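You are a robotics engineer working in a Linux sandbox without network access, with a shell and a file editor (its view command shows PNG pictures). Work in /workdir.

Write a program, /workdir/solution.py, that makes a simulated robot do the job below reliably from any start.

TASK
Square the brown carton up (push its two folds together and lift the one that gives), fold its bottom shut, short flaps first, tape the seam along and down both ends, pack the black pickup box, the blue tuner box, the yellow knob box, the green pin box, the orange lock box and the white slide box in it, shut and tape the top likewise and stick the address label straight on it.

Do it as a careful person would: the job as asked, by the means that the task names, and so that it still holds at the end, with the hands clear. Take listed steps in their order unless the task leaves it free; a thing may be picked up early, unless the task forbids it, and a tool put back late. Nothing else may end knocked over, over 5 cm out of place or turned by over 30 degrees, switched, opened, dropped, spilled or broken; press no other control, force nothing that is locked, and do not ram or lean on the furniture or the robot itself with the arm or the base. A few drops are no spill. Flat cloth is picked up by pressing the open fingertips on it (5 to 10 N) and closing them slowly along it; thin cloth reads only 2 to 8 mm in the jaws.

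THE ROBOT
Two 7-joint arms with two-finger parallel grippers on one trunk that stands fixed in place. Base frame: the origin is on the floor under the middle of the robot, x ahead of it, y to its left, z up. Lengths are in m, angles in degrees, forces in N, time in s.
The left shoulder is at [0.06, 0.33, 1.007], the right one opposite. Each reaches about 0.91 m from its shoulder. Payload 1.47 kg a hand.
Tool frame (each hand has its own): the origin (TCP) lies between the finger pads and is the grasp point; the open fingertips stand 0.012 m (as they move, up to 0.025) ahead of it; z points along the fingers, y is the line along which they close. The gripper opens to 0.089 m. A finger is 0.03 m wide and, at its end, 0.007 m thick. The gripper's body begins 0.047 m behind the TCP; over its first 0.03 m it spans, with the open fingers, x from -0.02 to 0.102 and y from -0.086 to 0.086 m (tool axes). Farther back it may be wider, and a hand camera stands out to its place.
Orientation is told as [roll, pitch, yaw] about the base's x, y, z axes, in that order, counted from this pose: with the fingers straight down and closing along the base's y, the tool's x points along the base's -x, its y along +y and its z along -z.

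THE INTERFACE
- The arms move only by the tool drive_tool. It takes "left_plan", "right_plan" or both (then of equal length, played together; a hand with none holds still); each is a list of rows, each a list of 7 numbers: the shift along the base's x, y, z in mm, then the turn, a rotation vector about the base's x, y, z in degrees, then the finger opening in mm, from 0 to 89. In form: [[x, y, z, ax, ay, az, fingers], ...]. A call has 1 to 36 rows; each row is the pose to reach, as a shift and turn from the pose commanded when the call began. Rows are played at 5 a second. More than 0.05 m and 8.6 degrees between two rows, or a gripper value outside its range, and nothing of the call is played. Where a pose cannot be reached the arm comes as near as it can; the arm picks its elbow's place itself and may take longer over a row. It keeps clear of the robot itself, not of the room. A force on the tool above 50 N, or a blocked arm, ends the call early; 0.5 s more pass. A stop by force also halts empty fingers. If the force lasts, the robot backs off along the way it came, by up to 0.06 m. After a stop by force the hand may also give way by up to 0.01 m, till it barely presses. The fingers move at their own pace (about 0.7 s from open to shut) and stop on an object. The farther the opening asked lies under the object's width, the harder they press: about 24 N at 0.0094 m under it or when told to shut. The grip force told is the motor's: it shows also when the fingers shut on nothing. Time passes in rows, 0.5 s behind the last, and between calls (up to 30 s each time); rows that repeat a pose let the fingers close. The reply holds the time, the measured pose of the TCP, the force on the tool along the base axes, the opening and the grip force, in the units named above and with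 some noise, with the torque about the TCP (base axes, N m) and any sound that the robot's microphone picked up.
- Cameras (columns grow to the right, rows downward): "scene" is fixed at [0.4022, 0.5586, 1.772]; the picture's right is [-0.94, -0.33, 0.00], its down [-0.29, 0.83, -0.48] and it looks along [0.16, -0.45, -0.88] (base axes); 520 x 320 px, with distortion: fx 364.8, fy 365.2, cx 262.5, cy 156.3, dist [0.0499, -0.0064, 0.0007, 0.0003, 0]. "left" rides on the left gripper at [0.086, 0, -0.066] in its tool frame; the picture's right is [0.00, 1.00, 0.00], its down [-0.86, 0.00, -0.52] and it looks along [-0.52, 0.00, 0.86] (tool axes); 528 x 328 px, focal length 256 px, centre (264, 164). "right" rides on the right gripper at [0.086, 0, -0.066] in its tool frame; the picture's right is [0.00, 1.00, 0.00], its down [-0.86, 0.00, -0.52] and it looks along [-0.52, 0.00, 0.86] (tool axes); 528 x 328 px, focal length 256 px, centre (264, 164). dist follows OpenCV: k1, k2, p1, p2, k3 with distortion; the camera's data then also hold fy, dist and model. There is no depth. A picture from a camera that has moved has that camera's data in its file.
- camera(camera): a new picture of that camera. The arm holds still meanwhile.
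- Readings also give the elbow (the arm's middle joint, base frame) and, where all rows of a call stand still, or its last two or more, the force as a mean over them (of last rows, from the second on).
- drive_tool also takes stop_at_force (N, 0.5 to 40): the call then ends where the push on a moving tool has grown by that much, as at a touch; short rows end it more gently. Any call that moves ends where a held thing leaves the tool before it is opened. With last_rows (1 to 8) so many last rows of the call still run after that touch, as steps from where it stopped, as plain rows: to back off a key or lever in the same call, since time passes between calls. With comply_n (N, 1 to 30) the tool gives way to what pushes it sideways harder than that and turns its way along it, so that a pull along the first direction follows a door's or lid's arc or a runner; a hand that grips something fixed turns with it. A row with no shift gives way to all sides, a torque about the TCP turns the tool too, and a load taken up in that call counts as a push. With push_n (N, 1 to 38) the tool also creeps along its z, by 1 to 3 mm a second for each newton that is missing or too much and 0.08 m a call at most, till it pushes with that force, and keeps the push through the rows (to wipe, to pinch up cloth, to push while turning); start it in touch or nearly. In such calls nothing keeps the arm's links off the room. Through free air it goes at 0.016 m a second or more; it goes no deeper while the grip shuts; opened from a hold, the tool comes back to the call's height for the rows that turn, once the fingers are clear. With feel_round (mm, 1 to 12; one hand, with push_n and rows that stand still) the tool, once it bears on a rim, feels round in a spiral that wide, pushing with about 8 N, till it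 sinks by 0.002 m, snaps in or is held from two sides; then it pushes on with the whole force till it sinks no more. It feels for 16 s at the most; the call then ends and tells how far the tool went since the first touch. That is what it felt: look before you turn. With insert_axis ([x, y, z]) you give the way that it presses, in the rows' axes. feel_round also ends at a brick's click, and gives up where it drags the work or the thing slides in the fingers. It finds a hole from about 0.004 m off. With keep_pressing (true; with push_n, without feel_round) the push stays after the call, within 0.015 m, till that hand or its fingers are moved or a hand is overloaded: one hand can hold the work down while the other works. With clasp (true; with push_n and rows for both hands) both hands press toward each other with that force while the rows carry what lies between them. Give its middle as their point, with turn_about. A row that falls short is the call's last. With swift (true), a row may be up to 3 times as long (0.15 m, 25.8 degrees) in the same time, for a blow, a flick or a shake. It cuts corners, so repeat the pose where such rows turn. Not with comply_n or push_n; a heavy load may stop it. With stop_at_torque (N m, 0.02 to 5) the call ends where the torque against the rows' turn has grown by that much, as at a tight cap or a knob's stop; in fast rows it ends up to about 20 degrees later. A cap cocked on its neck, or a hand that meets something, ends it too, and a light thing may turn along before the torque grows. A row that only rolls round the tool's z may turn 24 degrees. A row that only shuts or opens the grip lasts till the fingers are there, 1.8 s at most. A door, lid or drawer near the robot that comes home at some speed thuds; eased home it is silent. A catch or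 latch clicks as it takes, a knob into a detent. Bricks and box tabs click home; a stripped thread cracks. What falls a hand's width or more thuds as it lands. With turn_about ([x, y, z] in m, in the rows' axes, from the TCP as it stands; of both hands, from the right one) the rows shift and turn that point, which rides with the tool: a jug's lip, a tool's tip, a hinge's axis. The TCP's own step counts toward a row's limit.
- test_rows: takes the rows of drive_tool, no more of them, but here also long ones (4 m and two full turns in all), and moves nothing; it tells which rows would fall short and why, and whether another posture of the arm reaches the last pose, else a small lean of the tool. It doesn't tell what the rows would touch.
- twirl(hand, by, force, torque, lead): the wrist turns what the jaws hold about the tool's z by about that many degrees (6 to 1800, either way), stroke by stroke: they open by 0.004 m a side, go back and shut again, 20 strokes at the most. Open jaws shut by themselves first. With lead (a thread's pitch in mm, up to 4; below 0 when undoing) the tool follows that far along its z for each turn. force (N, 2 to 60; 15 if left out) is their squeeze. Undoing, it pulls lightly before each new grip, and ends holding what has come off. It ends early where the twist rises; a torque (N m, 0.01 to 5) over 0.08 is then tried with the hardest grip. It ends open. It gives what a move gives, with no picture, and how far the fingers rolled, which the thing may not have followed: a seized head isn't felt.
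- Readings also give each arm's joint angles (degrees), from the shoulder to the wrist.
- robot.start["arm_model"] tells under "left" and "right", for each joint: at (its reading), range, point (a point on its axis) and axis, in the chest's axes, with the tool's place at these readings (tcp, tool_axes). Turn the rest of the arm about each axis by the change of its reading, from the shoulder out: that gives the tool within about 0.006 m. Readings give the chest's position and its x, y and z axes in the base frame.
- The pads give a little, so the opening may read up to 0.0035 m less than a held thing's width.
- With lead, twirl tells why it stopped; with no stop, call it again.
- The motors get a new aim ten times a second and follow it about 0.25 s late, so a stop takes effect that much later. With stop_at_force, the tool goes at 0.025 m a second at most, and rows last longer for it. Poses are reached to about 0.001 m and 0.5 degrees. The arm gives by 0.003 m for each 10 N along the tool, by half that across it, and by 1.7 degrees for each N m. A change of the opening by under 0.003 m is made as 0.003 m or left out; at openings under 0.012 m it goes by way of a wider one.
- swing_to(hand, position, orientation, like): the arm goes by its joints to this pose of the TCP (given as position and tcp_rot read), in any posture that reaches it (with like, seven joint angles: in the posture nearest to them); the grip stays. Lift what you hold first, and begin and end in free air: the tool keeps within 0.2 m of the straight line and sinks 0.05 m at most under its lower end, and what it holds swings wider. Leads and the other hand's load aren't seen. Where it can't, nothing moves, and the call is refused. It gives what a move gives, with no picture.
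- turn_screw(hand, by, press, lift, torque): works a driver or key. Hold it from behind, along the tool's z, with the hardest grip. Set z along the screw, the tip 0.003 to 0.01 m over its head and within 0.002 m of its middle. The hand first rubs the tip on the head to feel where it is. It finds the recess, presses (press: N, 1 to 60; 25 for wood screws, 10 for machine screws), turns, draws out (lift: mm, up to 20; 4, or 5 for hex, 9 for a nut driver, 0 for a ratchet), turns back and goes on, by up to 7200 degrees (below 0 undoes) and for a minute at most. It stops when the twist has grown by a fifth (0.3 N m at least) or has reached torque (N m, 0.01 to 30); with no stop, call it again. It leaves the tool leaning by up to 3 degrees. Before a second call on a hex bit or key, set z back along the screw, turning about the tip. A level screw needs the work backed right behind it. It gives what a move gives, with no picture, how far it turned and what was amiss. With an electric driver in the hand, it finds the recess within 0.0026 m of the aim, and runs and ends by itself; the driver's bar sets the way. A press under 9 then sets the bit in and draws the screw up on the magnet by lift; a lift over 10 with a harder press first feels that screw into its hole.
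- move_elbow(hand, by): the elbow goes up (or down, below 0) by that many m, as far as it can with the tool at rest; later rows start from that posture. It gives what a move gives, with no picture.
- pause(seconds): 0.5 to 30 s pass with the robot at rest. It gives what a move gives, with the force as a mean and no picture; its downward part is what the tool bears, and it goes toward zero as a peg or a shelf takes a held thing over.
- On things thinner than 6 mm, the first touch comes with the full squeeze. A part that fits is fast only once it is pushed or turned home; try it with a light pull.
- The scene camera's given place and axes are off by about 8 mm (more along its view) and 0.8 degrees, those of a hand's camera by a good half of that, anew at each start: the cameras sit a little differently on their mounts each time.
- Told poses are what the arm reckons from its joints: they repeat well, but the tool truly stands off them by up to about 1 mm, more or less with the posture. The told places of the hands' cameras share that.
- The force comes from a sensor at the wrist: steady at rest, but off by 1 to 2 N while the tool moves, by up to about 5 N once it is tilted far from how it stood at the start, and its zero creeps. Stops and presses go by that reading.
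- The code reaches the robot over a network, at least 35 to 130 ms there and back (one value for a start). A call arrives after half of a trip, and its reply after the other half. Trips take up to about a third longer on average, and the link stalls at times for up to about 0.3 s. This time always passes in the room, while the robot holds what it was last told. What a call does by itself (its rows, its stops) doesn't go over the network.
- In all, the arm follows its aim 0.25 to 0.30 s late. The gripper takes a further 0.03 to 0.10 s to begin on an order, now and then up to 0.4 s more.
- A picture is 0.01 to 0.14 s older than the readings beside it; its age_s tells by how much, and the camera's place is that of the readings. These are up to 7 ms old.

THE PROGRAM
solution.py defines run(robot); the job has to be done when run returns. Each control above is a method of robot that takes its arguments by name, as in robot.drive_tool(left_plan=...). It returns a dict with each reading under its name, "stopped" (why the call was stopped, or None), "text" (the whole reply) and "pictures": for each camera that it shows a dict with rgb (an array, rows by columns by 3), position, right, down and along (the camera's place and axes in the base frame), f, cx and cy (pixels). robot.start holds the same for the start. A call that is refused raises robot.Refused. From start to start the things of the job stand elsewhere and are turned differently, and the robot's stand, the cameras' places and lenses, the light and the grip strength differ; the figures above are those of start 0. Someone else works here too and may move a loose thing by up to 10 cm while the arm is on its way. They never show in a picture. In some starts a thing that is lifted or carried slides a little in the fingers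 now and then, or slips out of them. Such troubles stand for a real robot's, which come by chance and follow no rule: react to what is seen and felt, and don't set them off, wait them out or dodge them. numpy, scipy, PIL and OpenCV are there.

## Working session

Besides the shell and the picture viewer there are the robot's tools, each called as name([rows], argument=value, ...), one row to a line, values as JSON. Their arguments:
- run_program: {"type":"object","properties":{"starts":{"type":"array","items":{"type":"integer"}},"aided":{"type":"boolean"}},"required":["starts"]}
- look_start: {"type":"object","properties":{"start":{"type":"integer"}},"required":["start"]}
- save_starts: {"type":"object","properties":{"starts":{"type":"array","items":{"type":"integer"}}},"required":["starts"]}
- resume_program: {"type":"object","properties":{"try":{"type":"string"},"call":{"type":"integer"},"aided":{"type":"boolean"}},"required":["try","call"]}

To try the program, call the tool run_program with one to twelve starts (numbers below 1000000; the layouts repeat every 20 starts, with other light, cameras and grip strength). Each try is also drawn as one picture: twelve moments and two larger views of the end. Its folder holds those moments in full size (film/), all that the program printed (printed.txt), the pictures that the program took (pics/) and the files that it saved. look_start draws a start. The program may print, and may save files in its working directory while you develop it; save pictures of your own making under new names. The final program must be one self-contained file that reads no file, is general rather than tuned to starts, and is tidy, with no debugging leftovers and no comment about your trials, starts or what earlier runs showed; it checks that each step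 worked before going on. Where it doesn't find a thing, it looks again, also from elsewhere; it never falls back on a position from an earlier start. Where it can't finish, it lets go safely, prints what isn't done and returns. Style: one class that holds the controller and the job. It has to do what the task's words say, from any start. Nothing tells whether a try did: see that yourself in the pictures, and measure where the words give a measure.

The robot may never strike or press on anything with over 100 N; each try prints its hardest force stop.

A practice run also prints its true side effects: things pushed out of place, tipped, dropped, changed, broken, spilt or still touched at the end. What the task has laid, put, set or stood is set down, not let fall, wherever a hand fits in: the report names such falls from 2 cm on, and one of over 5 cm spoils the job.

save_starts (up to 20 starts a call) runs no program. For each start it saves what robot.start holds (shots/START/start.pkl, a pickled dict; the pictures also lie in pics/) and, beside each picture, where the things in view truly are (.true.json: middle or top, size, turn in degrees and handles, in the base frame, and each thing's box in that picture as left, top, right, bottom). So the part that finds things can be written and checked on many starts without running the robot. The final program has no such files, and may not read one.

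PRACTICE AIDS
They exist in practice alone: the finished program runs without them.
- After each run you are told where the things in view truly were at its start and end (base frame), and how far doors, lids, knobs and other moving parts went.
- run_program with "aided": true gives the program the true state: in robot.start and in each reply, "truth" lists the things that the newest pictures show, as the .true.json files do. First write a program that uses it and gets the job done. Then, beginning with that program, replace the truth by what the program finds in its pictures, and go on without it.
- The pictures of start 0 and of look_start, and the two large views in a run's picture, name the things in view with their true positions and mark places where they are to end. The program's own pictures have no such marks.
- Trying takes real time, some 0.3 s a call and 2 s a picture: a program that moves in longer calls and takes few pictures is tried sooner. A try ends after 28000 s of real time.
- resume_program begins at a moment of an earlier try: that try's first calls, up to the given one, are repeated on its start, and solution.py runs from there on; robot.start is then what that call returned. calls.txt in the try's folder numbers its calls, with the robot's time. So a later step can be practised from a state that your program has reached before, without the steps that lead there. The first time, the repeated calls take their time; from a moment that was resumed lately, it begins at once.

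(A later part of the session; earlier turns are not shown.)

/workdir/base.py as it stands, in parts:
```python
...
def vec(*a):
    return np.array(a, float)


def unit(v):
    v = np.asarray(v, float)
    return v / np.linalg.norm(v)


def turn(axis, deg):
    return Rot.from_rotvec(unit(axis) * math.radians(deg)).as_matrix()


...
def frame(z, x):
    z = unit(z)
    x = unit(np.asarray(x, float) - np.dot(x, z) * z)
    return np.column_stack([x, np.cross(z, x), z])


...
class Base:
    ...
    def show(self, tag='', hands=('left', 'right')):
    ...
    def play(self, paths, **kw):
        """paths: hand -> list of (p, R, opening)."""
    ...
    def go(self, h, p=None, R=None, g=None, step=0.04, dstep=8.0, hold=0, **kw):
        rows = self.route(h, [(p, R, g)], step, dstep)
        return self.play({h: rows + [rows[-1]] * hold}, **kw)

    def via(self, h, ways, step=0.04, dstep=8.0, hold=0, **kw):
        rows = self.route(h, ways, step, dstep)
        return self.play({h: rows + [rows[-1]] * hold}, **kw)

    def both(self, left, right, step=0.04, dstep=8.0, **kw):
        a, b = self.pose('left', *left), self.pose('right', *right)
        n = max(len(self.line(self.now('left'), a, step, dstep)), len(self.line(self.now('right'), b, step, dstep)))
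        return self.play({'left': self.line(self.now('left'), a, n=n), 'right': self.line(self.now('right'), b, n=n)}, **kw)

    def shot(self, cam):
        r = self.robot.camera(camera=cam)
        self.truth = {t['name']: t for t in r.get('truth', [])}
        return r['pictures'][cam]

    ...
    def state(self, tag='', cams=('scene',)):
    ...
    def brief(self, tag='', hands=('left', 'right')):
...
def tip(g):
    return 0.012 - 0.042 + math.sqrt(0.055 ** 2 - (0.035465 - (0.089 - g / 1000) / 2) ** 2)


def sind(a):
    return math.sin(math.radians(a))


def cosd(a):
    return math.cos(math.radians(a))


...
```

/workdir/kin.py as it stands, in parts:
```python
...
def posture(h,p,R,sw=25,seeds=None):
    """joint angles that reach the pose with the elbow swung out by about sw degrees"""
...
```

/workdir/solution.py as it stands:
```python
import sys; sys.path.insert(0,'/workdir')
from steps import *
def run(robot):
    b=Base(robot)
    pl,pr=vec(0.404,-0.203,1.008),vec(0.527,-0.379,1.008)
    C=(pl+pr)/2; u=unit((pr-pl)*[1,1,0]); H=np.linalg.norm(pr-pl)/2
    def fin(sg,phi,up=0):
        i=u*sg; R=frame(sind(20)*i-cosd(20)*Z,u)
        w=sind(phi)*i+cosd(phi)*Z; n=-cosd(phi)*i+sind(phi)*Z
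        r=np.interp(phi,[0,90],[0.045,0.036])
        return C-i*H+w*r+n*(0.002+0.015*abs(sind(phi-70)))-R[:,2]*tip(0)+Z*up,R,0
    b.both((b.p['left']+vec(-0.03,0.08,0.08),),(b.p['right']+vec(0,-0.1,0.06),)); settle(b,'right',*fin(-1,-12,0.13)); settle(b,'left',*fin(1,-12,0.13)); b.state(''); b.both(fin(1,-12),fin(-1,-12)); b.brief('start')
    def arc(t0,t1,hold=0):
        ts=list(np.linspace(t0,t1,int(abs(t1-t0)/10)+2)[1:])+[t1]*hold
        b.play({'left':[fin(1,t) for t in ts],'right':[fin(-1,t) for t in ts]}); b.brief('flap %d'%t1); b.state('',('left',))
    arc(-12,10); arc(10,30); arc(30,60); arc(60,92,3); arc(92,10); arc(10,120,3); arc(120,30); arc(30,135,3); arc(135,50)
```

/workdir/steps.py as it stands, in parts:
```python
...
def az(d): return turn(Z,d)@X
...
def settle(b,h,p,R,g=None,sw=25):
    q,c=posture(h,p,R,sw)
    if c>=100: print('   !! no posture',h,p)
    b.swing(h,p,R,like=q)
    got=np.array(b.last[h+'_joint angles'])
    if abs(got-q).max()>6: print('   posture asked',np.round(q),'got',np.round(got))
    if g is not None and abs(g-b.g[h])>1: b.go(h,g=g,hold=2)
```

```bash
cd /workdir && head -14 runs/026_start14/printed.txt | cut -c1-160
```

```text
   !! no posture right [ 0.54655477 -0.4069808   1.20130269]
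Traceback (most recent call last):
  File "solution.py", line 12, in run
    b.both((b.p['left']+vec(-0.03,0.08,0.08),),(b.p['right']+vec(0,-0.1,0.06),)); settle(b,'right',*fin(-1,-12,0.13)); settle(b,'left',*fin(1,-12,0.13)); b.stat
                                                                                  ~~~~~~^^^^^^^^^^^^^^^^^^^^^^^^^^^^^
  File "/workdir/steps.py", line 32, in settle
    b.swing(h,p,R,like=q)
    ~~~~~~~^^^^^^^^^^^^^^
  File "/workdir/base.py", line 168, in swing
    self.last = self.robot.swing_to(hand=h, position=[float(a) for a in p], orientation=[float(a) for a in to_rpy(R)], **kw)
```

```bash
cd /workdir && python3 - <<'EOF'
s=open('/workdir/solution.py').read()
s=s.replace("b.both((b.p['left']+vec(-0.03,0.08,0.08),),(b.p['right']+vec(0,-0.1,0.06),)); settle(b,'right',*fin(-1,-12,0.13)); settle(b,'left',*fin(1,-12,0.13)); b.state('');",
"b.both((b.p['left']+vec(-0.06,0.15,0.04),),(b.p['right']+vec(0,-0.2,0.0),)); settle(b,'right',vec(0.42,-0.56,1.14),fin(-1,0)[1]); b.both(fin(1,-18,0.04),fin(-1,-18,0.04)); b.state('');")
open('/workdir/solution.py','w').write(s)
EOF
```

```text
(no output)
```

resume_program(try="runs/024_start14", call=37, aided=true)

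```text
start 14: the program ran to its end; ended at 95 s after 23 calls; force stops 0; side effects: none; picture: runs/027_start14/film.png
truly, at the start (base frame, m): brown carton middle [0.464, -0.237, 0.852], turned -79.0 degrees; black pickup box middle [0.36, -0.028, 0.866], turned -79.0 degrees; brown carton inside top [0.425, -0.244, 0.923], turned -79.0 degrees; blue tuner box middle [0.362, 0.112, 0.865], turned -70.0 degrees; yellow knob box middle [0.375, 0.217, 0.863], turned 93.0 degrees; green pin box middle [0.451, 0.009, 0.861], turned 152.0 degrees; orange lock box middle [0.543, 0.042, 0.863], turned -96.0 degrees; white slide box middle [0.478, 0.148, 0.865], turned 162.0 degrees; address label middle [0.62, -0.111, 0.932], turned -90.0 degrees; brown carton left bottom flap middle [0.381, -0.217, 0.858], turned to 0.0 degrees (shut 90.0, open 0.0); brown carton front bottom flap middle [0.384, -0.252, 0.852], turned to 0.0 degrees (shut 90.0, open 0.0); brown carton left wall middle [0.457, -0.203, 0.858], turned to 2.0 degrees (shut 90.0, open 0.0); brown carton back bottom flap middle [0.41, -0.39, 0.861], turned to 0.0 degrees (shut 90.0, open 0.0); brown carton left top flap middle [0.533, -0.188, 0.858], turned to 0.0 degrees (shut 90.0, open 0.0); brown carton back wall middle [0.49, -0.375, 0.861], turned to 178.0 degrees (shut 90.0, open 0.0); brown carton right bottom flap middle [0.42, -0.423, 0.854], turned to -0.0 degrees (shut 90.0, open 0.0)
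truly, at the end (base frame, m): brown carton middle [0.407, -0.332, 0.966], turned -56.0 degrees; black pickup box middle [0.36, -0.028, 0.866], turned -79.0 degrees; brown carton inside top [0.467, -0.292, 1.006], turned -56.0 degrees; green pin box middle [0.451, 0.009, 0.861], turned 152.0 degrees; orange lock box middle [0.543, 0.042, 0.863], turned -96.0 degrees; address label middle [0.62, -0.111, 0.932], turned -90.0 degrees; brown carton right bottom flap middle [0.512, -0.355, 1.023], turned to 65.2 degrees (shut 90.0, open 0.0); brown carton left bottom flap middle [0.426, -0.234, 1.021], turned to 69.6 degrees (shut 90.0, open 0.0); brown carton left wall middle [0.409, -0.206, 0.966], turned to 87.3 degrees (shut 90.0, open 0.0); brown carton right wall middle [0.529, -0.383, 0.966], turned to 87.3 degrees (shut 90.0, open 0.0); brown carton back bottom flap middle [0.53, -0.256, 1.048], turned to -1.4 degrees (shut 90.0, open 0.0); brown carton front bottom flap middle [0.407, -0.332, 1.048], turned to -1.0 degrees (shut 90.0, open 0.0); brown carton back wall middle [0.53, -0.257, 0.966], turned to 92.7 degrees (shut 90.0, open 0.0); brown carton right top flap middle [0.528, -0.383, 0.889], turned to -0.0 degrees (shut 90.0, open 0.0); brown carton back top flap middle [0.529, -0.257, 0.885], turned to 0.9 degrees (shut 90.0, open 0.0); brown carton front top flap middle [0.408, -0.332, 0.885], turned to 0.5 degrees (shut 90.0, open 0.0)
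truly, parts that move: brown carton left bottom flap turns from 90 (shut) to 0 (open) degrees: 0 at the start, 0 to 131.7 on the way, 69.6 at the end; brown carton front bottom flap turns from 90 (shut) to 0 (open) degrees: 0 at the start, -1 to 1.4 on the way, -1 at the end; brown carton left wall turns from 90 (shut) to 0 (open) degrees: 2 at the start, 2 to 87.3 on the way, 87.3 at the end; brown carton back bottom flap turns from 90 (shut) to 0 (open) degrees: 0 at the start, -1.4 to 0.1 on the way, -1.4 at the end; brown carton left top flap turns from 90 (shut) to 0 (open) degrees: 0 at the start, 0 to 0 on the way, 0 at the end; brown carton back wall turns from 90 (shut) to 0 (open) degrees: 178 at the start, 92.7 to 178 on the way, 92.7 at the end; brown carton right bottom flap turns from 90 (shut) to 0 (open) degrees: -0 at the start, -0.3 to 123.1 on the way, 65.2 at the end; brown carton right wall turns from 90 (shut) to 0 (open) degrees: 84.9 at the start, 84.9 to 87.3 on the way, 87.3 at the end
<> t=72.0 carton [0.404, -0.327, 0.966] yaw -55.0 tilt 90 | lbf=0 rbf=-0 lw=85 rw=85 fbf=1 bbf=0 bw=95 ltf=0 rtf=-0
[start] t=73.0 l: p=[0.3847, -0.1747, 1.0706] F=[-0.2, -0.2, 0.1] r: p=[0.5467, -0.4064, 1.0715] F=[-0.2, -0.2, 0.0] 
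[flap 10] t=74.3 l: p=[0.3953, -0.1903, 1.0764] F=[-2.0, 2.7, -1.1] r: p=[0.5369, -0.3929, 1.077] F=[1.4, -2.8, -0.5] 
<> t=74.3 carton [0.404, -0.328, 0.967] yaw -55.0 tilt 90 | lbf=8 rbf=8 lw=85 rw=85 bbf=0 fbf=1 bw=95
[flap 30] t=75.7 l: p=[0.4049, -0.2044, 1.0726] F=[-2.7, 3.6, -0.3] r: p=[0.5267, -0.3783, 1.0732] F=[1.9, -3.5, 0.4] 
<> t=75.7 carton [0.408, -0.333, 0.966] yaw -55.0 tilt 90 | lbf=23 rbf=32 lw=87 rw=87 bbf=0 fbf=1 bw=93 ltf=0
[flap 60] t=77.3 l: p=[0.4164, -0.2221, 1.0577] F=[-2.1, 2.1, 3.7] r: p=[0.5151, -0.3602, 1.0556] F=[1.7, -1.5, 2.1] 
<> t=77.3 carton [0.409, -0.334, 0.966] yaw -55.0 tilt 90 | lbf=52 rbf=60 lw=87 rw=87 bbf=0 fbf=1 bw=93 ltf=0 rtf=-0 btf=0
[flap 92] t=79.6 l: p=[0.4202, -0.2267, 1.0444] F=[-1.3, 0.9, 6.6] r: p=[0.5123, -0.355, 1.0421] F=[-1.9, -0.4, 10.0] 
<> t=79.6 carton [0.409, -0.333, 0.966] yaw -55.0 tilt 90 | lbf=70 rbf=79 lw=87 rw=87 bbf=-0 fbf=0 bw=93 ltf=0 rtf=-0 btf=1 ftf=0
[flap 10] t=82.1 l: p=[0.3953, -0.1903, 1.0766] F=[-0.1, 0.2, 0.1] r: p=[0.5364, -0.3915, 1.0768] F=[-0.5, 0.0, -0.4] 
<> t=82.1 carton [0.409, -0.334, 0.966] yaw -55.0 tilt 90 | rbf=40 lbf=35 rw=87 lw=87 bbf=-0 fbf=0 bw=93
[flap 120] t=85.9 l: p=[0.4213, -0.2284, 1.0323] F=[-0.3, 0.6, 8.4] r: p=[0.5109, -0.3545, 1.0269] F=[0.2, -0.8, 4.5] 
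<> t=85.9 carton [0.409, -0.333, 0.966] yaw -56.0 tilt 90 | rbf=109 lbf=107 lw=87 rw=87 bbf=-1 fbf=-1 bw=93 rtf=-0 ltf=0 btf=1 ftf=0
[flap 30] t=88.6 l: p=[0.4052, -0.2054, 1.0728] F=[-0.2, 0.3, 0.3] r: p=[0.5264, -0.3768, 1.0727] F=[-0.7, 0.0, -0.4] 
<> t=88.6 carton [0.409, -0.333, 0.966] yaw -56.0 tilt 90 | rbf=57 lbf=56 lw=87 rw=87 bbf=-1 fbf=-1 bw=93 ltf=0
[flap 135] t=92.2 l: p=[0.4208, -0.2276, 1.0229] F=[0.5, -1.4, 7.2] r: p=[0.5116, -0.3549, 1.019] F=[-0.6, 0.2, 4.5] 
<> t=92.2 carton [0.409, -0.333, 0.966] yaw -56.0 tilt 90 | rbf=123 lbf=132 lw=87 rw=87 bbf=-1 fbf=-1 bw=93 rtf=-0 ltf=0 btf=1 ftf=0
[flap 50] t=94.8 l: p=[0.4147, -0.2171, 1.0617] F=[0.2, 0.0, -0.4] r: p=[0.5172, -0.3645, 1.0621] F=[-0.3, -0.2, -0.3] 
<> t=94.8 carton [0.407, -0.332, 0.966] yaw -56.0 tilt 90 | rbf=65 lbf=70 lw=87 rw=87 bbf=-1 fbf=-1 bw=93 ltf=0 rtf=-0 btf=1
```

```bash
cd /workdir && head -8 runs/027_start14/printed.txt | cut -c1-160
```

```text
<> t=72.0 carton [0.404, -0.327, 0.966] yaw -55.0 tilt 90 | lbf=0 rbf=-0 lw=85 rw=85 fbf=1 bbf=0 bw=95 ltf=0 rtf=-0
[start] t=73.0 l: p=[0.3847, -0.1747, 1.0706] F=[-0.2, -0.2, 0.1] r: p=[0.5467, -0.4064, 1.0715] F=[-0.2, -0.2, 0.0] 
[flap 10] t=74.3 l: p=[0.3953, -0.1903, 1.0764] F=[-2.0, 2.7, -1.1] r: p=[0.5369, -0.3929, 1.077] F=[1.4, -2.8, -0.5] 
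<> t=74.3 carton [0.404, -0.328, 0.967] yaw -55.0 tilt 90 | lbf=8 rbf=8 lw=85 rw=85 bbf=0 fbf=1 bw=95
[flap 30] t=75.7 l: p=[0.4049, -0.2044, 1.0726] F=[-2.7, 3.6, -0.3] r: p=[0.5267, -0.3783, 1.0732] F=[1.9, -3.5, 0.4] 
<> t=75.7 carton [0.408, -0.333, 0.966] yaw -55.0 tilt 90 | lbf=23 rbf=32 lw=87 rw=87 bbf=0 fbf=1 bw=93 ltf=0
[flap 60] t=77.3 l: p=[0.4164, -0.2221, 1.0577] F=[-2.1, 2.1, 3.7] r: p=[0.5151, -0.3602, 1.0556] F=[1.7, -1.5, 2.1] 
<> t=77.3 carton [0.409, -0.334, 0.966] yaw -55.0 tilt 90 | lbf=52 rbf=60 lw=87 rw=87 bbf=0 fbf=1 bw=93 ltf=0 rtf=-0 btf=0
```

```bash
cd /workdir
cat >> steps.py <<'EOF'
def touch(R,point,n,g=0):
    """TCP at which the shut fingertips rest on the plane through point with normal n"""
    m=R.T@n
    return point+n*(0.015*abs(m[0])+(0.007+g/2000)*abs(m[1]))-R[:,2]*tip(g)
EOF
tail -1 runs/027_start14/calls.txt
cat > solution.py <<'EOF'
import sys; sys.path.insert(0,'/workdir')
from steps import *
def run(robot):
    b=Base(robot)
    C=vec(0.4685,-0.294,1.012); u=az(-56); a=np.cross(Z,u); H=0.0717; s=-0.03
    RL=frame(sind(30)*u-cosd(30)*Z,a); RR=frame(sind(35)*a-cosd(35)*Z,u)
    def fin(sg,phi,up=0,r=None):
        i=-a*sg; R=RL if sg>0 else RR
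        w=sind(phi)*i+cosd(phi)*Z; n=-cosd(phi)*i+sind(phi)*Z
        r=r or (np.interp(phi,[0,90],[0.052,0.05]) if sg>0 else np.interp(phi,[0,90],[0.052,0.035]))
        return touch(R,C+u*s-i*H+w*r+n*0.002,n)+Z*up,R,0
    b.both((b.p['left']+Z*0.08,),(b.p['right']+Z*0.08,))
    b.both(fin(1,-18,0.06),fin(-1,-18,0.06)); b.both(fin(1,-15),fin(-1,-15)); b.show('start'); b.state('')
    def arc(t0,t1,hold=0):
        ts=list(np.linspace(t0,t1,int(abs(t1-t0)/6)+2)[1:])+[t1]*hold
        b.play({'left':[fin(1,t) for t in ts],'right':[fin(-1,t) for t in ts]}); b.brief('flap %d'%t1); b.state('',('left','scene'))
    arc(-15,10); arc(10,25); arc(25,45); arc(45,70); arc(70,92)
EOF
```

```text
60 94.9 s camera
```

resume_program(try="runs/027_start14", call=60, aided=true)

```text
start 14: the program crashed; ended at 106 s after 11 calls; force stops 1, the hardest at 53 N; side effects: sh carton back bottom is still touched; sh carton front bottom is still touched; picture: runs/028_start14/film.png
truly, at the start (base frame, m): brown carton middle [0.464, -0.237, 0.852], turned -79.0 degrees; black pickup box middle [0.36, -0.028, 0.866], turned -79.0 degrees; brown carton inside top [0.425, -0.244, 0.923], turned -79.0 degrees; blue tuner box middle [0.362, 0.112, 0.865], turned -70.0 degrees; yellow knob box middle [0.375, 0.217, 0.863], turned 93.0 degrees; green pin box middle [0.451, 0.009, 0.861], turned 152.0 degrees; orange lock box middle [0.543, 0.042, 0.863], turned -96.0 degrees; white slide box middle [0.478, 0.148, 0.865], turned 162.0 degrees; address label middle [0.62, -0.111, 0.932], turned -90.0 degrees; brown carton left bottom flap middle [0.381, -0.217, 0.858], turned to 0.0 degrees (shut 90.0, open 0.0); brown carton front bottom flap middle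 [0.384, -0.252, 0.852], turned to 0.0 degrees (shut 90.0, open 0.0); brown carton left wall middle [0.457, -0.203, 0.858], turned to 2.0 degrees (shut 90.0, open 0.0); brown carton back bottom flap middle [0.41, -0.39, 0.861], turned to 0.0 degrees (shut 90.0, open 0.0); brown carton left top flap middle [0.533, -0.188, 0.858], turned to 0.0 degrees (shut 90.0, open 0.0); brown carton back wall middle [0.49, -0.375, 0.861], turned to 178.0 degrees (shut 90.0, open 0.0); brown carton right bottom flap middle [0.42, -0.423, 0.854], turned to -0.0 degrees (shut 90.0, open 0.0)
truly, at the end (base frame, m): brown carton middle [0.422, -0.327, 0.967], turned -56.0 degrees; black pickup box middle [0.36, -0.028, 0.866], turned -79.0 degrees; yellow knob box middle [0.375, 0.217, 0.863], turned 93.0 degrees; white slide box middle [0.478, 0.148, 0.865], turned 162.0 degrees; brown carton front bottom flap middle [0.427, -0.324, 1.048], turned to 7.5 degrees (shut 90.0, open 0.0); brown carton back bottom flap middle [0.539, -0.248, 1.048], turned to 5.2 degrees (shut 90.0, open 0.0); brown carton left bottom flap middle [0.441, -0.226, 1.021], turned to 70.0 degrees (shut 90.0, open 0.0); brown carton back wall middle [0.542, -0.246, 0.966], turned to 90.4 degrees (shut 90.0, open 0.0); brown carton right bottom flap middle [0.524, -0.348, 1.023], turned to 65.6 degrees (shut 90.0, open 0.0); brown carton left wall middle [0.422, -0.198, 0.967], turned to 89.6 degrees (shut 90.0, open 0.0); brown carton right wall middle [0.542, -0.375, 0.967], turned to 89.6 degrees (shut 90.0, open 0.0); brown carton front top flap middle [0.422, -0.327, 0.886], turned to -1.0 degrees (shut 90.0, open 0.0); brown carton back top flap middle [0.539, -0.248, 0.885], turned to 4.0 degrees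 (shut 90.0, open 0.0); brown carton left top flap middle [0.422, -0.198, 0.889], turned to 0.0 degrees (shut 90.0, open 0.0); brown carton right top flap middle [0.542, -0.375, 0.889], turned to -0.0 degrees (shut 90.0, open 0.0); label feeder middle [0.673, -0.111, 0.893], turned -90.0 degrees
truly, parts that move: brown carton left bottom flap turns from 90 (shut) to 0 (open) degrees: 0 at the start, 0 to 131.7 on the way, 70 at the end; brown carton front bottom flap turns from 90 (shut) to 0 (open) degrees: 0 at the start, -1 to 7.7 on the way, 7.5 at the end; brown carton left wall turns from 90 (shut) to 0 (open) degrees: 2 at the start, 2 to 89.6 on the way, 89.6 at the end; brown carton back bottom flap turns from 90 (shut) to 0 (open) degrees: 0 at the start, -1.4 to 6.5 on the way, 5.2 at the end; brown carton left top flap turns from 90 (shut) to 0 (open) degrees: 0 at the start, 0 to 0 on the way, 0 at the end; brown carton back wall turns from 90 (shut) to 0 (open) degrees: 178 at the start, 90.4 to 178 on the way, 90.4 at the end; brown carton right bottom flap turns from 90 (shut) to 0 (open) degrees: -0 at the start, -0.3 to 123.1 on the way, 65.6 at the end; brown carton right wall turns from 90 (shut) to 0 (open) degrees: 84.9 at the start, 84.9 to 89.6 on the way, 89.6 at the end
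[start] t=100.4 stop=None
   l p=[0.529, -0.2025, 1.0798] rot=[30.1, 0.0, -146.3] F=[-0.3, 0.3, 0.4] T=[-0.04, -0.02, 0.03] w=0.0 gf=20.4 q=[46.3, 24.7, 1.6, 77.3, 4.9, 48.4, 79.1]
   r p=[0.3631, -0.3285, 1.0799] rot=[-35.2, 0.2, 123.9] F=[-0.4, 0.5, -0.6] T=[-0.03, -0.09, -0.07] w=0.0 gf=20.7 q=[-147.1, 71.4, 148.7, 152.9, -20.1, 60.9, 73.1]
<> t=100.4 carton [0.407, -0.332, 0.966] yaw -56.0 tilt 90 | fbf=-1 bbf=-1 lbf=70 bw=93 rbf=65 lw=87 ftf=0 btf=1 rw=87
[flap 10] t=102.2 l: p=[0.5144, -0.2123, 1.0863] F=[2.9, 2.5, -1.0] r: p=[0.3819, -0.3161, 1.0837] F=[-3.2, -2.0, 0.4] 
<> t=102.2 carton [0.407, -0.332, 0.966] yaw -58.0 tilt 90 | fbf=7 bbf=6 lbf=70 bw=90 rbf=65 lw=90 rw=90 ftf=0 btf=1 ltf=0 rtf=-0
[flap 25] t=103.7 l: p=[0.5177, -0.2077, 1.0861] F=[17.9, 13.5, 0.1] r: p=[0.3892, -0.3137, 1.0834] F=[-20.2, -14.1, 7.1] 
<> t=103.7 carton [0.415, -0.329, 0.966] yaw -57.0 tilt 90 | fbf=8 bbf=6 lbf=70 bw=90 rbf=65 lw=90 rw=90 ftf=-1 btf=3 ltf=0 rtf=-0
[stop] t=105.5 stop=stopped in row 4 (right hand): the force on the tool passed its limit at 53 N (the readings are from after the stop); the commanded pose is now the measured one
   l p=[0.5233, -0.2026, 1.0861] rot=[30.4, 3.0, -141.9] F=[1.3, 1.5, 1.1] T=[-0.11, 0.03, 0.0] w=0.0 gf=20.2 q=[50.2, 23.2, -1.1, 78.8, -1.1, 47.5, 87.1]
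   r p=[0.3963, -0.3114, 1.084] rot=[-36.5, 0.5, 123.4] F=[-1.8, -0.4, 0.8] T=[-0.09, -0.06, -0.07] w=0.0 gf=20.6 q=[-143.7, 64.3, 147.8, 151.0, -20.3, 53.7, 75.0]
   stops so far: 1, the hardest at 53 N | stopped in row 4 (right hand): the force on the tool passed its limit at 53 N (the readings are from after the stop); the commanded pose is now the measured one
Traceback (most recent call last):
  File "solution.py", line 17, in run
    arc(-15,10); arc(10,25); arc(25,45); arc(45,70); arc(70,92)
                             ~~~^^^^^^^
  File "solution.py", line 16, in arc
    b.play({'left':[fin(1,t) for t in ts],'right':[fin(-1,t) for t in ts]}); b.brief('flap %d'%t1); b.state('',('left','scene'))
    ~~~~~~^^^^^^^^^^^^^^^^^^^^^^^^^^^^^^^^^^^^^^^^^^^^^^^^^^^^^^^^^^^^^^^^^
  File "/workdir/base.py", line 112, in play
    raise SystemError('stop')
SystemError: stop
```

```bash
cd /workdir
cat > solution.py <<'EOF'
import sys; sys.path.insert(0,'/workdir')
from steps import *
def run(robot):
    b=Base(robot)
    pl,pr=vec(0.409,-0.206,1.008),vec(0.529,-0.383,1.008)
    C=(pl+pr)/2; u=unit((pr-pl)*[1,1,0]); H=np.linalg.norm(pr-pl)/2
    def fin(sg,phi,up=0):
        i=u*sg; R=frame(sind(20)*i-cosd(20)*Z,u)
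        w=sind(phi)*i+cosd(phi)*Z; n=-cosd(phi)*i+sind(phi)*Z
        r=np.interp(phi,[0,90],[0.045,0.036])
        return C-i*H+w*r+n*(0.002+0.015*abs(sind(phi-70)))-R[:,2]*tip(0)+Z*up,R,0
    def arc(t0,t1,hold=0):
        ts=list(np.linspace(t0,t1,int(abs(t1-t0)/10)+2)[1:])+[t1]*hold
        b.play({'left':[fin(1,t) for t in ts],'right':[fin(-1,t) for t in ts]}); b.brief('flap %d'%t1); b.state('',('left',))
    b.last=robot.pause(seconds=10); b.brief('10')
    b.last=robot.pause(seconds=20); b.brief('30')
    arc(135,60); arc(60,150,2); arc(150,165,2); arc(165,60)
EOF
```

```text
(no output)
```

resume_program(try="runs/027_start14", call=58, aided=true)

```text
start 14: the program ran to its end; ended at 134 s after 10 calls; force stops 0; side effects: none; picture: runs/029_start14/film.png
truly, at the start (base frame, m): brown carton middle [0.464, -0.237, 0.852], turned -79.0 degrees; black pickup box middle [0.36, -0.028, 0.866], turned -79.0 degrees; brown carton inside top [0.425, -0.244, 0.923], turned -79.0 degrees; blue tuner box middle [0.362, 0.112, 0.865], turned -70.0 degrees; yellow knob box middle [0.375, 0.217, 0.863], turned 93.0 degrees; green pin box middle [0.451, 0.009, 0.861], turned 152.0 degrees; orange lock box middle [0.543, 0.042, 0.863], turned -96.0 degrees; white slide box middle [0.478, 0.148, 0.865], turned 162.0 degrees; address label middle [0.62, -0.111, 0.932], turned -90.0 degrees; brown carton left bottom flap middle [0.381, -0.217, 0.858], turned to 0.0 degrees (shut 90.0, open 0.0); brown carton front bottom flap middle [0.384, -0.252, 0.852], turned to 0.0 degrees (shut 90.0, open 0.0); brown carton left wall middle [0.457, -0.203, 0.858], turned to 2.0 degrees (shut 90.0, open 0.0); brown carton back bottom flap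 middle [0.41, -0.39, 0.861], turned to 0.0 degrees (shut 90.0, open 0.0); brown carton left top flap middle [0.533, -0.188, 0.858], turned to 0.0 degrees (shut 90.0, open 0.0); brown carton back wall middle [0.49, -0.375, 0.861], turned to 178.0 degrees (shut 90.0, open 0.0); brown carton right bottom flap middle [0.42, -0.423, 0.854], turned to -0.0 degrees (shut 90.0, open 0.0)
truly, at the end (base frame, m): brown carton middle [0.407, -0.33, 0.966], turned -56.0 degrees; black pickup box middle [0.36, -0.028, 0.866], turned -79.0 degrees; brown carton inside top [0.466, -0.29, 1.006], turned -56.0 degrees; green pin box middle [0.451, 0.009, 0.861], turned 152.0 degrees; orange lock box middle [0.543, 0.042, 0.863], turned -96.0 degrees; address label middle [0.62, -0.111, 0.932], turned -90.0 degrees; brown carton left bottom flap middle [0.427, -0.235, 1.005], turned to 95.2 degrees (shut 90.0, open 0.0); brown carton right bottom flap middle [0.509, -0.351, 1.005], turned to 94.8 degrees (shut 90.0, open 0.0); brown carton left wall middle [0.409, -0.204, 0.966], turned to 87.2 degrees (shut 90.0, open 0.0); brown carton right wall middle [0.528, -0.382, 0.966], turned to 87.2 degrees (shut 90.0, open 0.0); brown carton front bottom flap middle [0.406, -0.331, 1.048], turned to -0.9 degrees (shut 90.0, open 0.0); brown carton back bottom flap middle [0.53, -0.255, 1.048], turned to -1.3 degrees (shut 90.0, open 0.0); brown carton back wall middle [0.53, -0.256, 0.966], turned to 92.8 degrees (shut 90.0, open 0.0); brown carton right top flap middle [0.528, -0.382, 0.889], turned to -0.0 degrees (shut 90.0, open 0.0); brown carton front top flap middle [0.407, -0.33, 0.885], turned to 0.5 degrees (shut 90.0, open 0.0); brown carton back top flap middle [0.529,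 -0.256, 0.885], turned to 0.8 degrees (shut 90.0, open 0.0)
truly, parts that move: brown carton left bottom flap turns from 90 (shut) to 0 (open) degrees: 0 at the start, 0 to 159.9 on the way, 95.2 at the end; brown carton front bottom flap turns from 90 (shut) to 0 (open) degrees: 0 at the start, -1 to 1.4 on the way, -0.9 at the end; brown carton left wall turns from 90 (shut) to 0 (open) degrees: 2 at the start, 2 to 87.3 on the way, 87.2 at the end; brown carton back bottom flap turns from 90 (shut) to 0 (open) degrees: 0 at the start, -1.4 to 0.1 on the way, -1.3 at the end; brown carton left top flap turns from 90 (shut) to 0 (open) degrees: 0 at the start, 0 to 0 on the way, 0 at the end; brown carton back wall turns from 90 (shut) to 0 (open) degrees: 178 at the start, 92.7 to 178 on the way, 92.8 at the end; brown carton right bottom flap turns from 90 (shut) to 0 (open) degrees: -0 at the start, -0.3 to 160.2 on the way, 94.8 at the end; brown carton right wall turns from 90 (shut) to 0 (open) degrees: 84.9 at the start, 84.9 to 87.3 on the way, 87.2 at the end
[10] t=102.9 l: p=[0.4202, -0.2274, 1.0213] F=[0.5, -1.3, 5.8] r: p=[0.5113, -0.3549, 1.0184] F=[-0.3, 0.2, 4.1] 
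[30] t=123.5 l: p=[0.4202, -0.2274, 1.0211] F=[0.5, -1.6, 5.8] r: p=[0.5113, -0.3548, 1.0183] F=[-0.5, 0.4, 4.0] 
[flap 60] t=125.8 l: p=[0.4221, -0.2237, 1.0477] F=[-0.5, 0.2, -0.2] r: p=[0.5162, -0.3647, 1.0521] F=[-0.8, -0.2, -0.8] 
<> t=125.8 carton [0.408, -0.332, 0.966] yaw -56.0 tilt 90 | lbf=82 rbf=74 lw=87 rw=87 bbf=-1 fbf=-1 bw=93 ltf=0
[flap 150] t=128.9 l: p=[0.4225, -0.2262, 1.0051] F=[0.5, -1.2, 2.9] r: p=[0.5151, -0.3621, 1.0071] F=[-1.7, 1.4, 3.2] 
<> t=128.9 carton [0.408, -0.333, 0.966] yaw -56.0 tilt 90 | lbf=154 rbf=148 lw=87 rw=87 bbf=-1 bw=93 fbf=-1 ltf=0
[flap 165] t=130.5 l: p=[0.4207, -0.2233, 1.0017] F=[6.1, -9.7, 5.8] r: p=[0.5186, -0.3656, 1.0006] F=[-4.4, 5.1, 5.9] 
<> t=130.5 carton [0.408, -0.332, 0.966] yaw -56.0 tilt 90 | lbf=160 rbf=160 lw=87 rw=87 ltf=0 rtf=-0 bw=93 bbf=-1
[flap 60] t=133.4 l: p=[0.4208, -0.2238, 1.0479] F=[-0.7, -0.2, 0.5] r: p=[0.516, -0.3648, 1.0521] F=[-0.5, 0.2, -0.4] 
<> t=133.4 carton [0.407, -0.33, 0.966] yaw -56.0 tilt 90 | lbf=95 rbf=95 lw=87 rw=87 fbf=-1 bbf=-1 bw=93 ltf=0
```

```bash
cd /workdir
tail -1 runs/029_start14/calls.txt
cat > solution.py <<'EOF'
import sys; sys.path.insert(0,'/workdir')
from steps import *
def run(robot):
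    b=Base(robot)
    C=vec(0.4685,-0.293,1.012); u=az(-56); a=np.cross(Z,u); H=0.0717; s=-0.03
    RL=frame(sind(30)*u-cosd(30)*Z,a); RR=frame(sind(35)*a-cosd(35)*Z,u)
    def fin(sg,phi,up=0,r=None):
        i=-a*sg; R=RL if sg>0 else RR
        w=sind(phi)*i+cosd(phi)*Z; n=-cosd(phi)*i+sind(phi)*Z
        r=r or (np.interp(phi,[0,90],[0.052,0.05]) if sg>0 else np.interp(phi,[0,90],[0.052,0.035]))
        return touch(R,C+u*s-i*H+w*r+n*0.002,n)+Z*up,R,0
    b.both((b.p['left']+Z*0.08,),(b.p['right']+Z*0.08,))
    b.both(fin(1,-18,0.06),fin(-1,-18,0.06)); b.both(fin(1,-15),fin(-1,-15))
    def arc(t0,t1,hold=0):
        ts=list(np.linspace(t0,t1,int(abs(t1-t0)/6)+2)[1:])+[t1]*hold
        b.play({'left':[fin(1,t) for t in ts],'right':[fin(-1,t) for t in ts]}); b.brief('flap %d'%t1); b.state('',('left','scene'))
    arc(-15,45); arc(45,80); arc(80,92); arc(92,96)
    b.via('left',[(b.p['left']+Z*0.005,),(b.p['left']+Z*0.005-a*0.0217,),(b.p['left']-a*0.0217,)],step=0.005); b.brief('slid'); b.state('',('left','scene'))
    b.go('right',b.p['right']+Z*0.05-a*0.05); b.brief('alone'); b.state('',('left','scene','right'))
EOF
```

```text
68 133.5 s camera
```

resume_program(try="runs/029_start14", call=68, aided=true)

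```text
start 14: the program ran to its end; ended at 151 s after 22 calls; force stops 0; side effects: sh carton back bottom is still touched; picture: runs/030_start14/film.png
truly, at the start (base frame, m): brown carton middle [0.464, -0.237, 0.852], turned -79.0 degrees; black pickup box middle [0.36, -0.028, 0.866], turned -79.0 degrees; brown carton inside top [0.425, -0.244, 0.923], turned -79.0 degrees; blue tuner box middle [0.362, 0.112, 0.865], turned -70.0 degrees; yellow knob box middle [0.375, 0.217, 0.863], turned 93.0 degrees; green pin box middle [0.451, 0.009, 0.861], turned 152.0 degrees; orange lock box middle [0.543, 0.042, 0.863], turned -96.0 degrees; white slide box middle [0.478, 0.148, 0.865], turned 162.0 degrees; address label middle [0.62, -0.111, 0.932], turned -90.0 degrees; brown carton left bottom flap middle [0.381, -0.217, 0.858], turned to 0.0 degrees (shut 90.0, open 0.0); brown carton front bottom flap middle [0.384, -0.252, 0.852], turned to 0.0 degrees (shut 90.0, open 0.0); brown carton left wall middle [0.457, -0.203, 0.858], turned to 2.0 degrees (shut 90.0, open 0.0); brown carton back bottom flap middle [0.41, -0.39, 0.861], turned to 0.0 degrees (shut 90.0, open 0.0); brown carton left top flap middle [0.533, -0.188, 0.858], turned to 0.0 degrees (shut 90.0, open 0.0); brown carton back wall middle [0.49, -0.375, 0.861], turned to 178.0 degrees (shut 90.0, open 0.0); brown carton right bottom flap middle [0.42, -0.423, 0.854], turned to -0.0 degrees (shut 90.0, open 0.0)
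truly, at the end (base frame, m): brown carton middle [0.396, -0.339, 0.966], turned -56.0 degrees; black pickup box middle [0.36, -0.028, 0.866], turned -79.0 degrees; brown carton inside top [0.455, -0.299, 1.006], turned -56.0 degrees; yellow knob box middle [0.375, 0.217, 0.863], turned 93.0 degrees; white slide box middle [0.478, 0.148, 0.865], turned 162.0 degrees; address label middle [0.62, -0.111, 0.932], turned -90.0 degrees; brown carton left bottom flap middle [0.415, -0.243, 1.007], turned to 91.7 degrees (shut 90.0, open 0.0); brown carton back bottom flap middle [0.488, -0.284, 1.013], turned to 89.0 degrees (shut 90.0, open 0.0); brown carton front bottom flap middle [0.417, -0.325, 1.037], turned to 45.6 degrees (shut 90.0, open 0.0); brown carton left wall middle [0.396, -0.213, 0.966], turned to 87.3 degrees (shut 90.0, open 0.0); brown carton back wall middle [0.518, -0.263, 0.966], turned to 92.7 degrees (shut 90.0, open 0.0); brown carton right bottom flap middle [0.498, -0.359, 1.008], turned to 89.6 degrees (shut 90.0, open 0.0); brown carton right wall middle [0.517, -0.39, 0.966], turned to 87.3 degrees (shut 90.0, open 0.0); brown carton back top flap middle [0.518, -0.263, 0.885], turned to -0.2 degrees (shut 90.0, open 0.0); brown carton front top flap middle [0.397, -0.339, 0.885], turned to 1.9 degrees (shut 90.0, open 0.0); brown carton right top flap middle [0.517, -0.39, 0.889], turned to -0.0 degrees (shut 90.0, open 0.0)
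truly, parts that move: brown carton left bottom flap turns from 90 (shut) to 0 (open) degrees: 0 at the start, 0 to 159.9 on the way, 91.7 at the end; brown carton front bottom flap turns from 90 (shut) to 0 (open) degrees: 0 at the start, -1 to 83.3 on the way, 45.6 at the end; brown carton left wall turns from 90 (shut) to 0 (open) degrees: 2 at the start, 2 to 87.3 on the way, 87.3 at the end; brown carton back bottom flap turns from 90 (shut) to 0 (open) degrees: 0 at the start, -1.4 to 89 on the way, 89 at the end; brown carton left top flap turns from 90 (shut) to 0 (open) degrees: 0 at the start, 0 to 0 on the way, 0 at the end; brown carton back wall turns from 90 (shut) to 0 (open) degrees: 178 at the start, 92.7 to 178 on the way, 92.7 at the end; brown carton right bottom flap turns from 90 (shut) to 0 (open) degrees: -0 at the start, -0 to 160.2 on the way, 89.6 at the end; brown carton right wall turns from 90 (shut) to 0 (open) degrees: 87.2 at the start, 87 to 87.3 on the way, 87.3 at the end
[flap 45] t=142.1 l: p=[0.4899, -0.2282, 1.0828] F=[6.1, 3.7, 2.5] r: p=[0.4036, -0.3002, 1.0668] F=[-5.3, -2.4, 2.3] 
<> t=142.1 carton [0.402, -0.334, 0.966] yaw -56.0 tilt 88 | fbf=48 bbf=29 lbf=92 bw=93 rbf=88 lw=87 rw=87 ftf=5 btf=1 ltf=0 rtf=-0
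[flap 80] t=144.2 l: p=[0.4691, -0.2429, 1.0555] F=[3.2, 3.0, 4.6] r: p=[0.4105, -0.2959, 1.0475] F=[-1.9, -0.1, 5.6] 
<> t=144.2 carton [0.398, -0.337, 0.965] yaw -56.0 tilt 90 | fbf=72 bbf=67 lbf=92 bw=93 rbf=89 lw=87 rw=87 ftf=10 btf=0 ltf=0 rtf=-0
[flap 92] t=145.6 l: p=[0.465, -0.2454, 1.0438] F=[1.9, 2.1, 5.3] r: p=[0.4106, -0.2956, 1.042] F=[0.1, 0.4, 5.7] 
<> t=145.6 carton [0.397, -0.338, 0.965] yaw -56.0 tilt 89 | fbf=80 bbf=81 lbf=92 bw=93 lw=87 rbf=89 rw=87 ftf=11 btf=-0 ltf=0 rtf=-0
[flap 96] t=146.7 l: p=[0.4646, -0.2459, 1.0412] F=[1.8, 1.7, 5.1] r: p=[0.4109, -0.2953, 1.0395] F=[0.1, 0.4, 5.7] 
<> t=146.7 carton [0.397, -0.338, 0.965] yaw -56.0 tilt 89 | fbf=82 bbf=84 lbf=92 bw=93 lw=87 rbf=90 rw=87 ftf=12 btf=-0 ltf=0 rtf=-0
[slid] t=148.9 l: p=[0.4464, -0.2587, 1.0392] F=[1.0, 0.6, 3.4] r: p=[0.4108, -0.2955, 1.0389] F=[0.2, 0.2, 4.8] 
<> t=148.9 carton [0.397, -0.338, 0.965] yaw -56.0 tilt 89 | fbf=83 lbf=92 bbf=88 lw=87 bw=93 rbf=90 rw=87 ftf=12 ltf=0 btf=-0 rtf=-0
[alone] t=150.3 l: p=[0.4448, -0.2594, 1.0385] F=[0.5, 0.1, 3.4] r: p=[0.3684, -0.3229, 1.0853] F=[0.2, 0.6, -0.5] 
<> t=150.3 carton [0.396, -0.339, 0.966] yaw -56.0 tilt 90 | lbf=92 bbf=89 fbf=46 lw=87 bw=93 rbf=90 ltf=0 rw=87 btf=-0 ftf=2 rtf=-0
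```

```bash
cd /workdir && tail -1 runs/030_start14/calls.txt
cat >> steps.py <<'EOF'
GR=frame(vec(1,0,-1),X); GP=vec(-0.0547,-0.0175,-0.0045); ROLLER=vec(0.140,-0.049,0)
def gun(p,d,lean):
    """roller centre at p, travel d, handle leaning ahead by lean"""
    gx=-(cosd(lean)*Z+sind(lean)*d); gz=np.cross(Z,d); G=np.column_stack([gx,np.cross(gz,gx),gz])
    return p+G@(GP-ROLLER),G@GR,0
EOF
cat > solution.py <<'EOF'
import sys; sys.path.insert(0,'/workdir')
from steps import *
def run(robot):
    b=Base(robot)
    C=vec(0.4565,-0.301,1.012); u=az(-56); a=np.cross(Z,u); H=0.0717; s=-0.03
    RR=frame(sind(35)*a-cosd(35)*Z,u)
    def fin(phi,up=0):
        i=a; w=sind(phi)*i+cosd(phi)*Z; n=-cosd(phi)*i+sind(phi)*Z
        return touch(RR,C+u*s-i*H+w*0.04+n*0.002,n)+Z*up,RR,0
    b.go('left',b.p['left']+a*0.008,step=0.004)
    b.go('right',*fin(35)); b.play({'right':[fin(t) for t in range(40,101,5)]}); b.brief('front'); T=b.state('',('left','scene'))
    C=np.array(T['brown carton inside']['top']); off=np.dot(b.p['left']-C,a); print(off)
    b.via('left',[(b.p['left']+Z*0.003,),(b.p['left']+Z*0.003-a*off,),(b.p['left']-a*off-Z*0.002,)],step=0.005)
    b.go('right',b.p['right']+Z*0.05-a*0.05); b.brief('alone'); b.state('',('left','scene'))
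    gx=az(-3); c=vec(0.508,-0.579,0.879); be=42
    p=c+turn(Z,-3)@vec(-0.052,-0.019,0.001); R=frame(sind(be)*gx-cosd(be)*Z,gx)
    b.go('right',vec(0.40,-0.58,1.08)); settle(b,'right',p+Z*0.12,R,45,sw=40); b.go('right',p,step=0.02); b.go('right',g=0,hold=3)
    b.go('right',p+Z*0.15,step=0.02,hold=1); T=b.state('',('right','scene')); print(T.get('red tape gun')); b.show('',['right'])
EOF
```

```text
90 150.7 s camera
```

resume_program(try="runs/030_start14", call=90, aided=true)

```text
start 14: the program ran to its end; ended at 176 s after 18 calls; force stops 0; side effects: sh carton back bottom is still touched; picture: runs/031_start14/film.png
truly, at the start (base frame, m): brown carton middle [0.464, -0.237, 0.852], turned -79.0 degrees; black pickup box middle [0.36, -0.028, 0.866], turned -79.0 degrees; brown carton inside top [0.425, -0.244, 0.923], turned -79.0 degrees; blue tuner box middle [0.362, 0.112, 0.865], turned -70.0 degrees; yellow knob box middle [0.375, 0.217, 0.863], turned 93.0 degrees; green pin box middle [0.451, 0.009, 0.861], turned 152.0 degrees; orange lock box middle [0.543, 0.042, 0.863], turned -96.0 degrees; white slide box middle [0.478, 0.148, 0.865], turned 162.0 degrees; address label middle [0.62, -0.111, 0.932], turned -90.0 degrees; brown carton left bottom flap middle [0.381, -0.217, 0.858], turned to 0.0 degrees (shut 90.0, open 0.0); brown carton front bottom flap middle [0.384, -0.252, 0.852], turned to 0.0 degrees (shut 90.0, open 0.0); brown carton left wall middle [0.457, -0.203, 0.858], turned to 2.0 degrees (shut 90.0, open 0.0); brown carton back bottom flap middle [0.41, -0.39, 0.861], turned to 0.0 degrees (shut 90.0, open 0.0); brown carton left top flap middle [0.533, -0.188, 0.858], turned to 0.0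 degrees (shut 90.0, open 0.0); brown carton back wall middle [0.49, -0.375, 0.861], turned to 178.0 degrees (shut 90.0, open 0.0); brown carton right bottom flap middle [0.42, -0.423, 0.854], turned to -0.0 degrees (shut 90.0, open 0.0)
truly, at the end (base frame, m): brown carton middle [0.39, -0.343, 0.966], turned -56.0 degrees; black pickup box middle [0.36, -0.028, 0.866], turned -79.0 degrees; brown carton inside top [0.45, -0.303, 1.006], turned -56.0 degrees; blue tuner box middle [0.362, 0.112, 0.865], turned -70.0 degrees; yellow knob box middle [0.375, 0.217, 0.863], turned 93.0 degrees; green pin box middle [0.451, 0.009, 0.861], turned 152.0 degrees; white slide box middle [0.478, 0.148, 0.865], turned 162.0 degrees; address label middle [0.62, -0.111, 0.932], turned -90.0 degrees; brown carton left bottom flap middle [0.41, -0.247, 1.007], turned to 91.6 degrees (shut 90.0, open 0.0); brown carton back bottom flap middle [0.483, -0.288, 1.013], turned to 89.3 degrees (shut 90.0, open 0.0); brown carton front bottom flap middle [0.413, -0.328, 1.036], turned to 49.0 degrees (shut 90.0, open 0.0); brown carton left wall middle [0.392, -0.217, 0.966], turned to 87.2 degrees (shut 90.0, open 0.0); brown carton back wall middle [0.513, -0.268, 0.966], turned to 92.8 degrees (shut 90.0, open 0.0); brown carton right bottom flap middle [0.493, -0.363, 1.008], turned to 89.7 degrees (shut 90.0, open 0.0); brown carton right wall middle [0.512, -0.394, 0.966], turned to 87.2 degrees (shut 90.0, open 0.0); brown carton back top flap middle [0.513, -0.268, 0.885], turned to 0.1 degrees (shut 90.0, open 0.0)
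truly, parts that move: brown carton left bottom flap turns from 90 (shut) to 0 (open) degrees: 0 at the start, 0 to 95.2 on the way, 91.6 at the end; brown carton front bottom flap turns from 90 (shut) to 0 (open) degrees: 0 at the start, -0.9 to 88.1 on the way, 49 at the end; brown carton left wall turns from 90 (shut) to 0 (open) degrees: 2 at the start, 2 to 87.3 on the way, 87.2 at the end; brown carton back bottom flap turns from 90 (shut) to 0 (open) degrees: 0 at the start, -1.3 to 90.3 on the way, 89.3 at the end; brown carton left top flap turns from 90 (shut) to 0 (open) degrees: 0 at the start, 0 to 0 on the way, 0 at the end; brown carton back wall turns from 90 (shut) to 0 (open) degrees: 178 at the start, 92.7 to 178 on the way, 92.8 at the end; brown carton right bottom flap turns from 90 (shut) to 0 (open) degrees: -0 at the start, -0 to 94.8 on the way, 89.7 at the end; brown carton right wall turns from 90 (shut) to 0 (open) degrees: 87.2 at the start, 87.2 to 87.3 on the way, 87.2 at the end
[front] t=156.0 l: p=[0.45, -0.2557, 1.0382] F=[-0.9, -0.5, 3.2] r: p=[0.4032, -0.3016, 1.0367] F=[-1.2, 2.3, 7.3] 
<> t=156.0 carton [0.401, -0.336, 0.966] yaw -56.0 tilt 90 | fbf=85 lbf=92 bbf=89 lw=87 bw=93 rbf=90 ftf=1 rw=87 btf=4 rtf=-0
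0.015417734841416085
[alone] t=159.1 l: p=[0.4393, -0.2631, 1.0367] F=[0.1, 1.3, 4.8] r: p=[0.3608, -0.3297, 1.0819] F=[0.2, -0.4, 0.0] 
<> t=159.1 carton [0.39, -0.343, 0.966] yaw -56.0 tilt 90 | lbf=92 bbf=90 fbf=49 lw=87 bw=93 rbf=90 rw=87 btf=0 ftf=4 rtf=-0
   (left the tool, row 6 of 9)
<> t=175.7 carton [0.39, -0.343, 0.966] yaw -56.0 tilt 90 | lbf=92 bbf=89 fbf=49 lw=87 bw=93 rbf=90 rw=87 btf=0 ftf=4 rtf=-0
{'name': 'red tape gun', 'centre': [0.506, -0.583, 0.879], 'size': [0.307, 0.125, 0.058], 'yaw': -3.0, 'tilt': 0, 'foot_top_z': [0.85, 0.908], 'handles': [[0.412, -0.596, 0.879]]}
[] t=175.7 stop=None
   r p=[0.4547, -0.5957, 1.029] rot=[0.2, 42.2, 177.1] F=[0.4, 0.4, -0.2] T=[-0.05, 0.03, -0.05] w=0.0 gf=20.0 q=[22.3, -40.8, -59.7, 142.7, -23.2, 25.2, -20.7]
```

```bash
cd /workdir && tail -12 runs/031_start14/calls.txt | tr '\n' ';'; cat > solution.py <<'EOF'
import sys; sys.path.insert(0,'/workdir')
from steps import *
def run(robot):
    b=Base(robot); b.show('there',['right'])
    b.go('right',g=0,hold=3); b.show('grip',['right']); b.shot('right')
    for k in range(5):
        b.go('right',b.p['right']+Z*0.006,hold=1); r=b.last; print(r['right_ft_force'],r['right_torque'],r['right_grip_width'],r['right_grip_force']); b.shot('right'); print(b.truth.get('red tape gun'))
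    b.shot('scene')
EOF
```

```text
97 159.1 s drive_tool;98 159.2 s camera;99 159.3 s camera;100 161.4 s drive_tool;101 166.1 s swing_to;102 167.7 s drive_tool;103 169.6 s drive_tool;104 171.4 s drive_tool;105 173.5 s drive_tool;106 175.7 s drive_tool;107 175.8 s camera;108 175.9 s camera;
```

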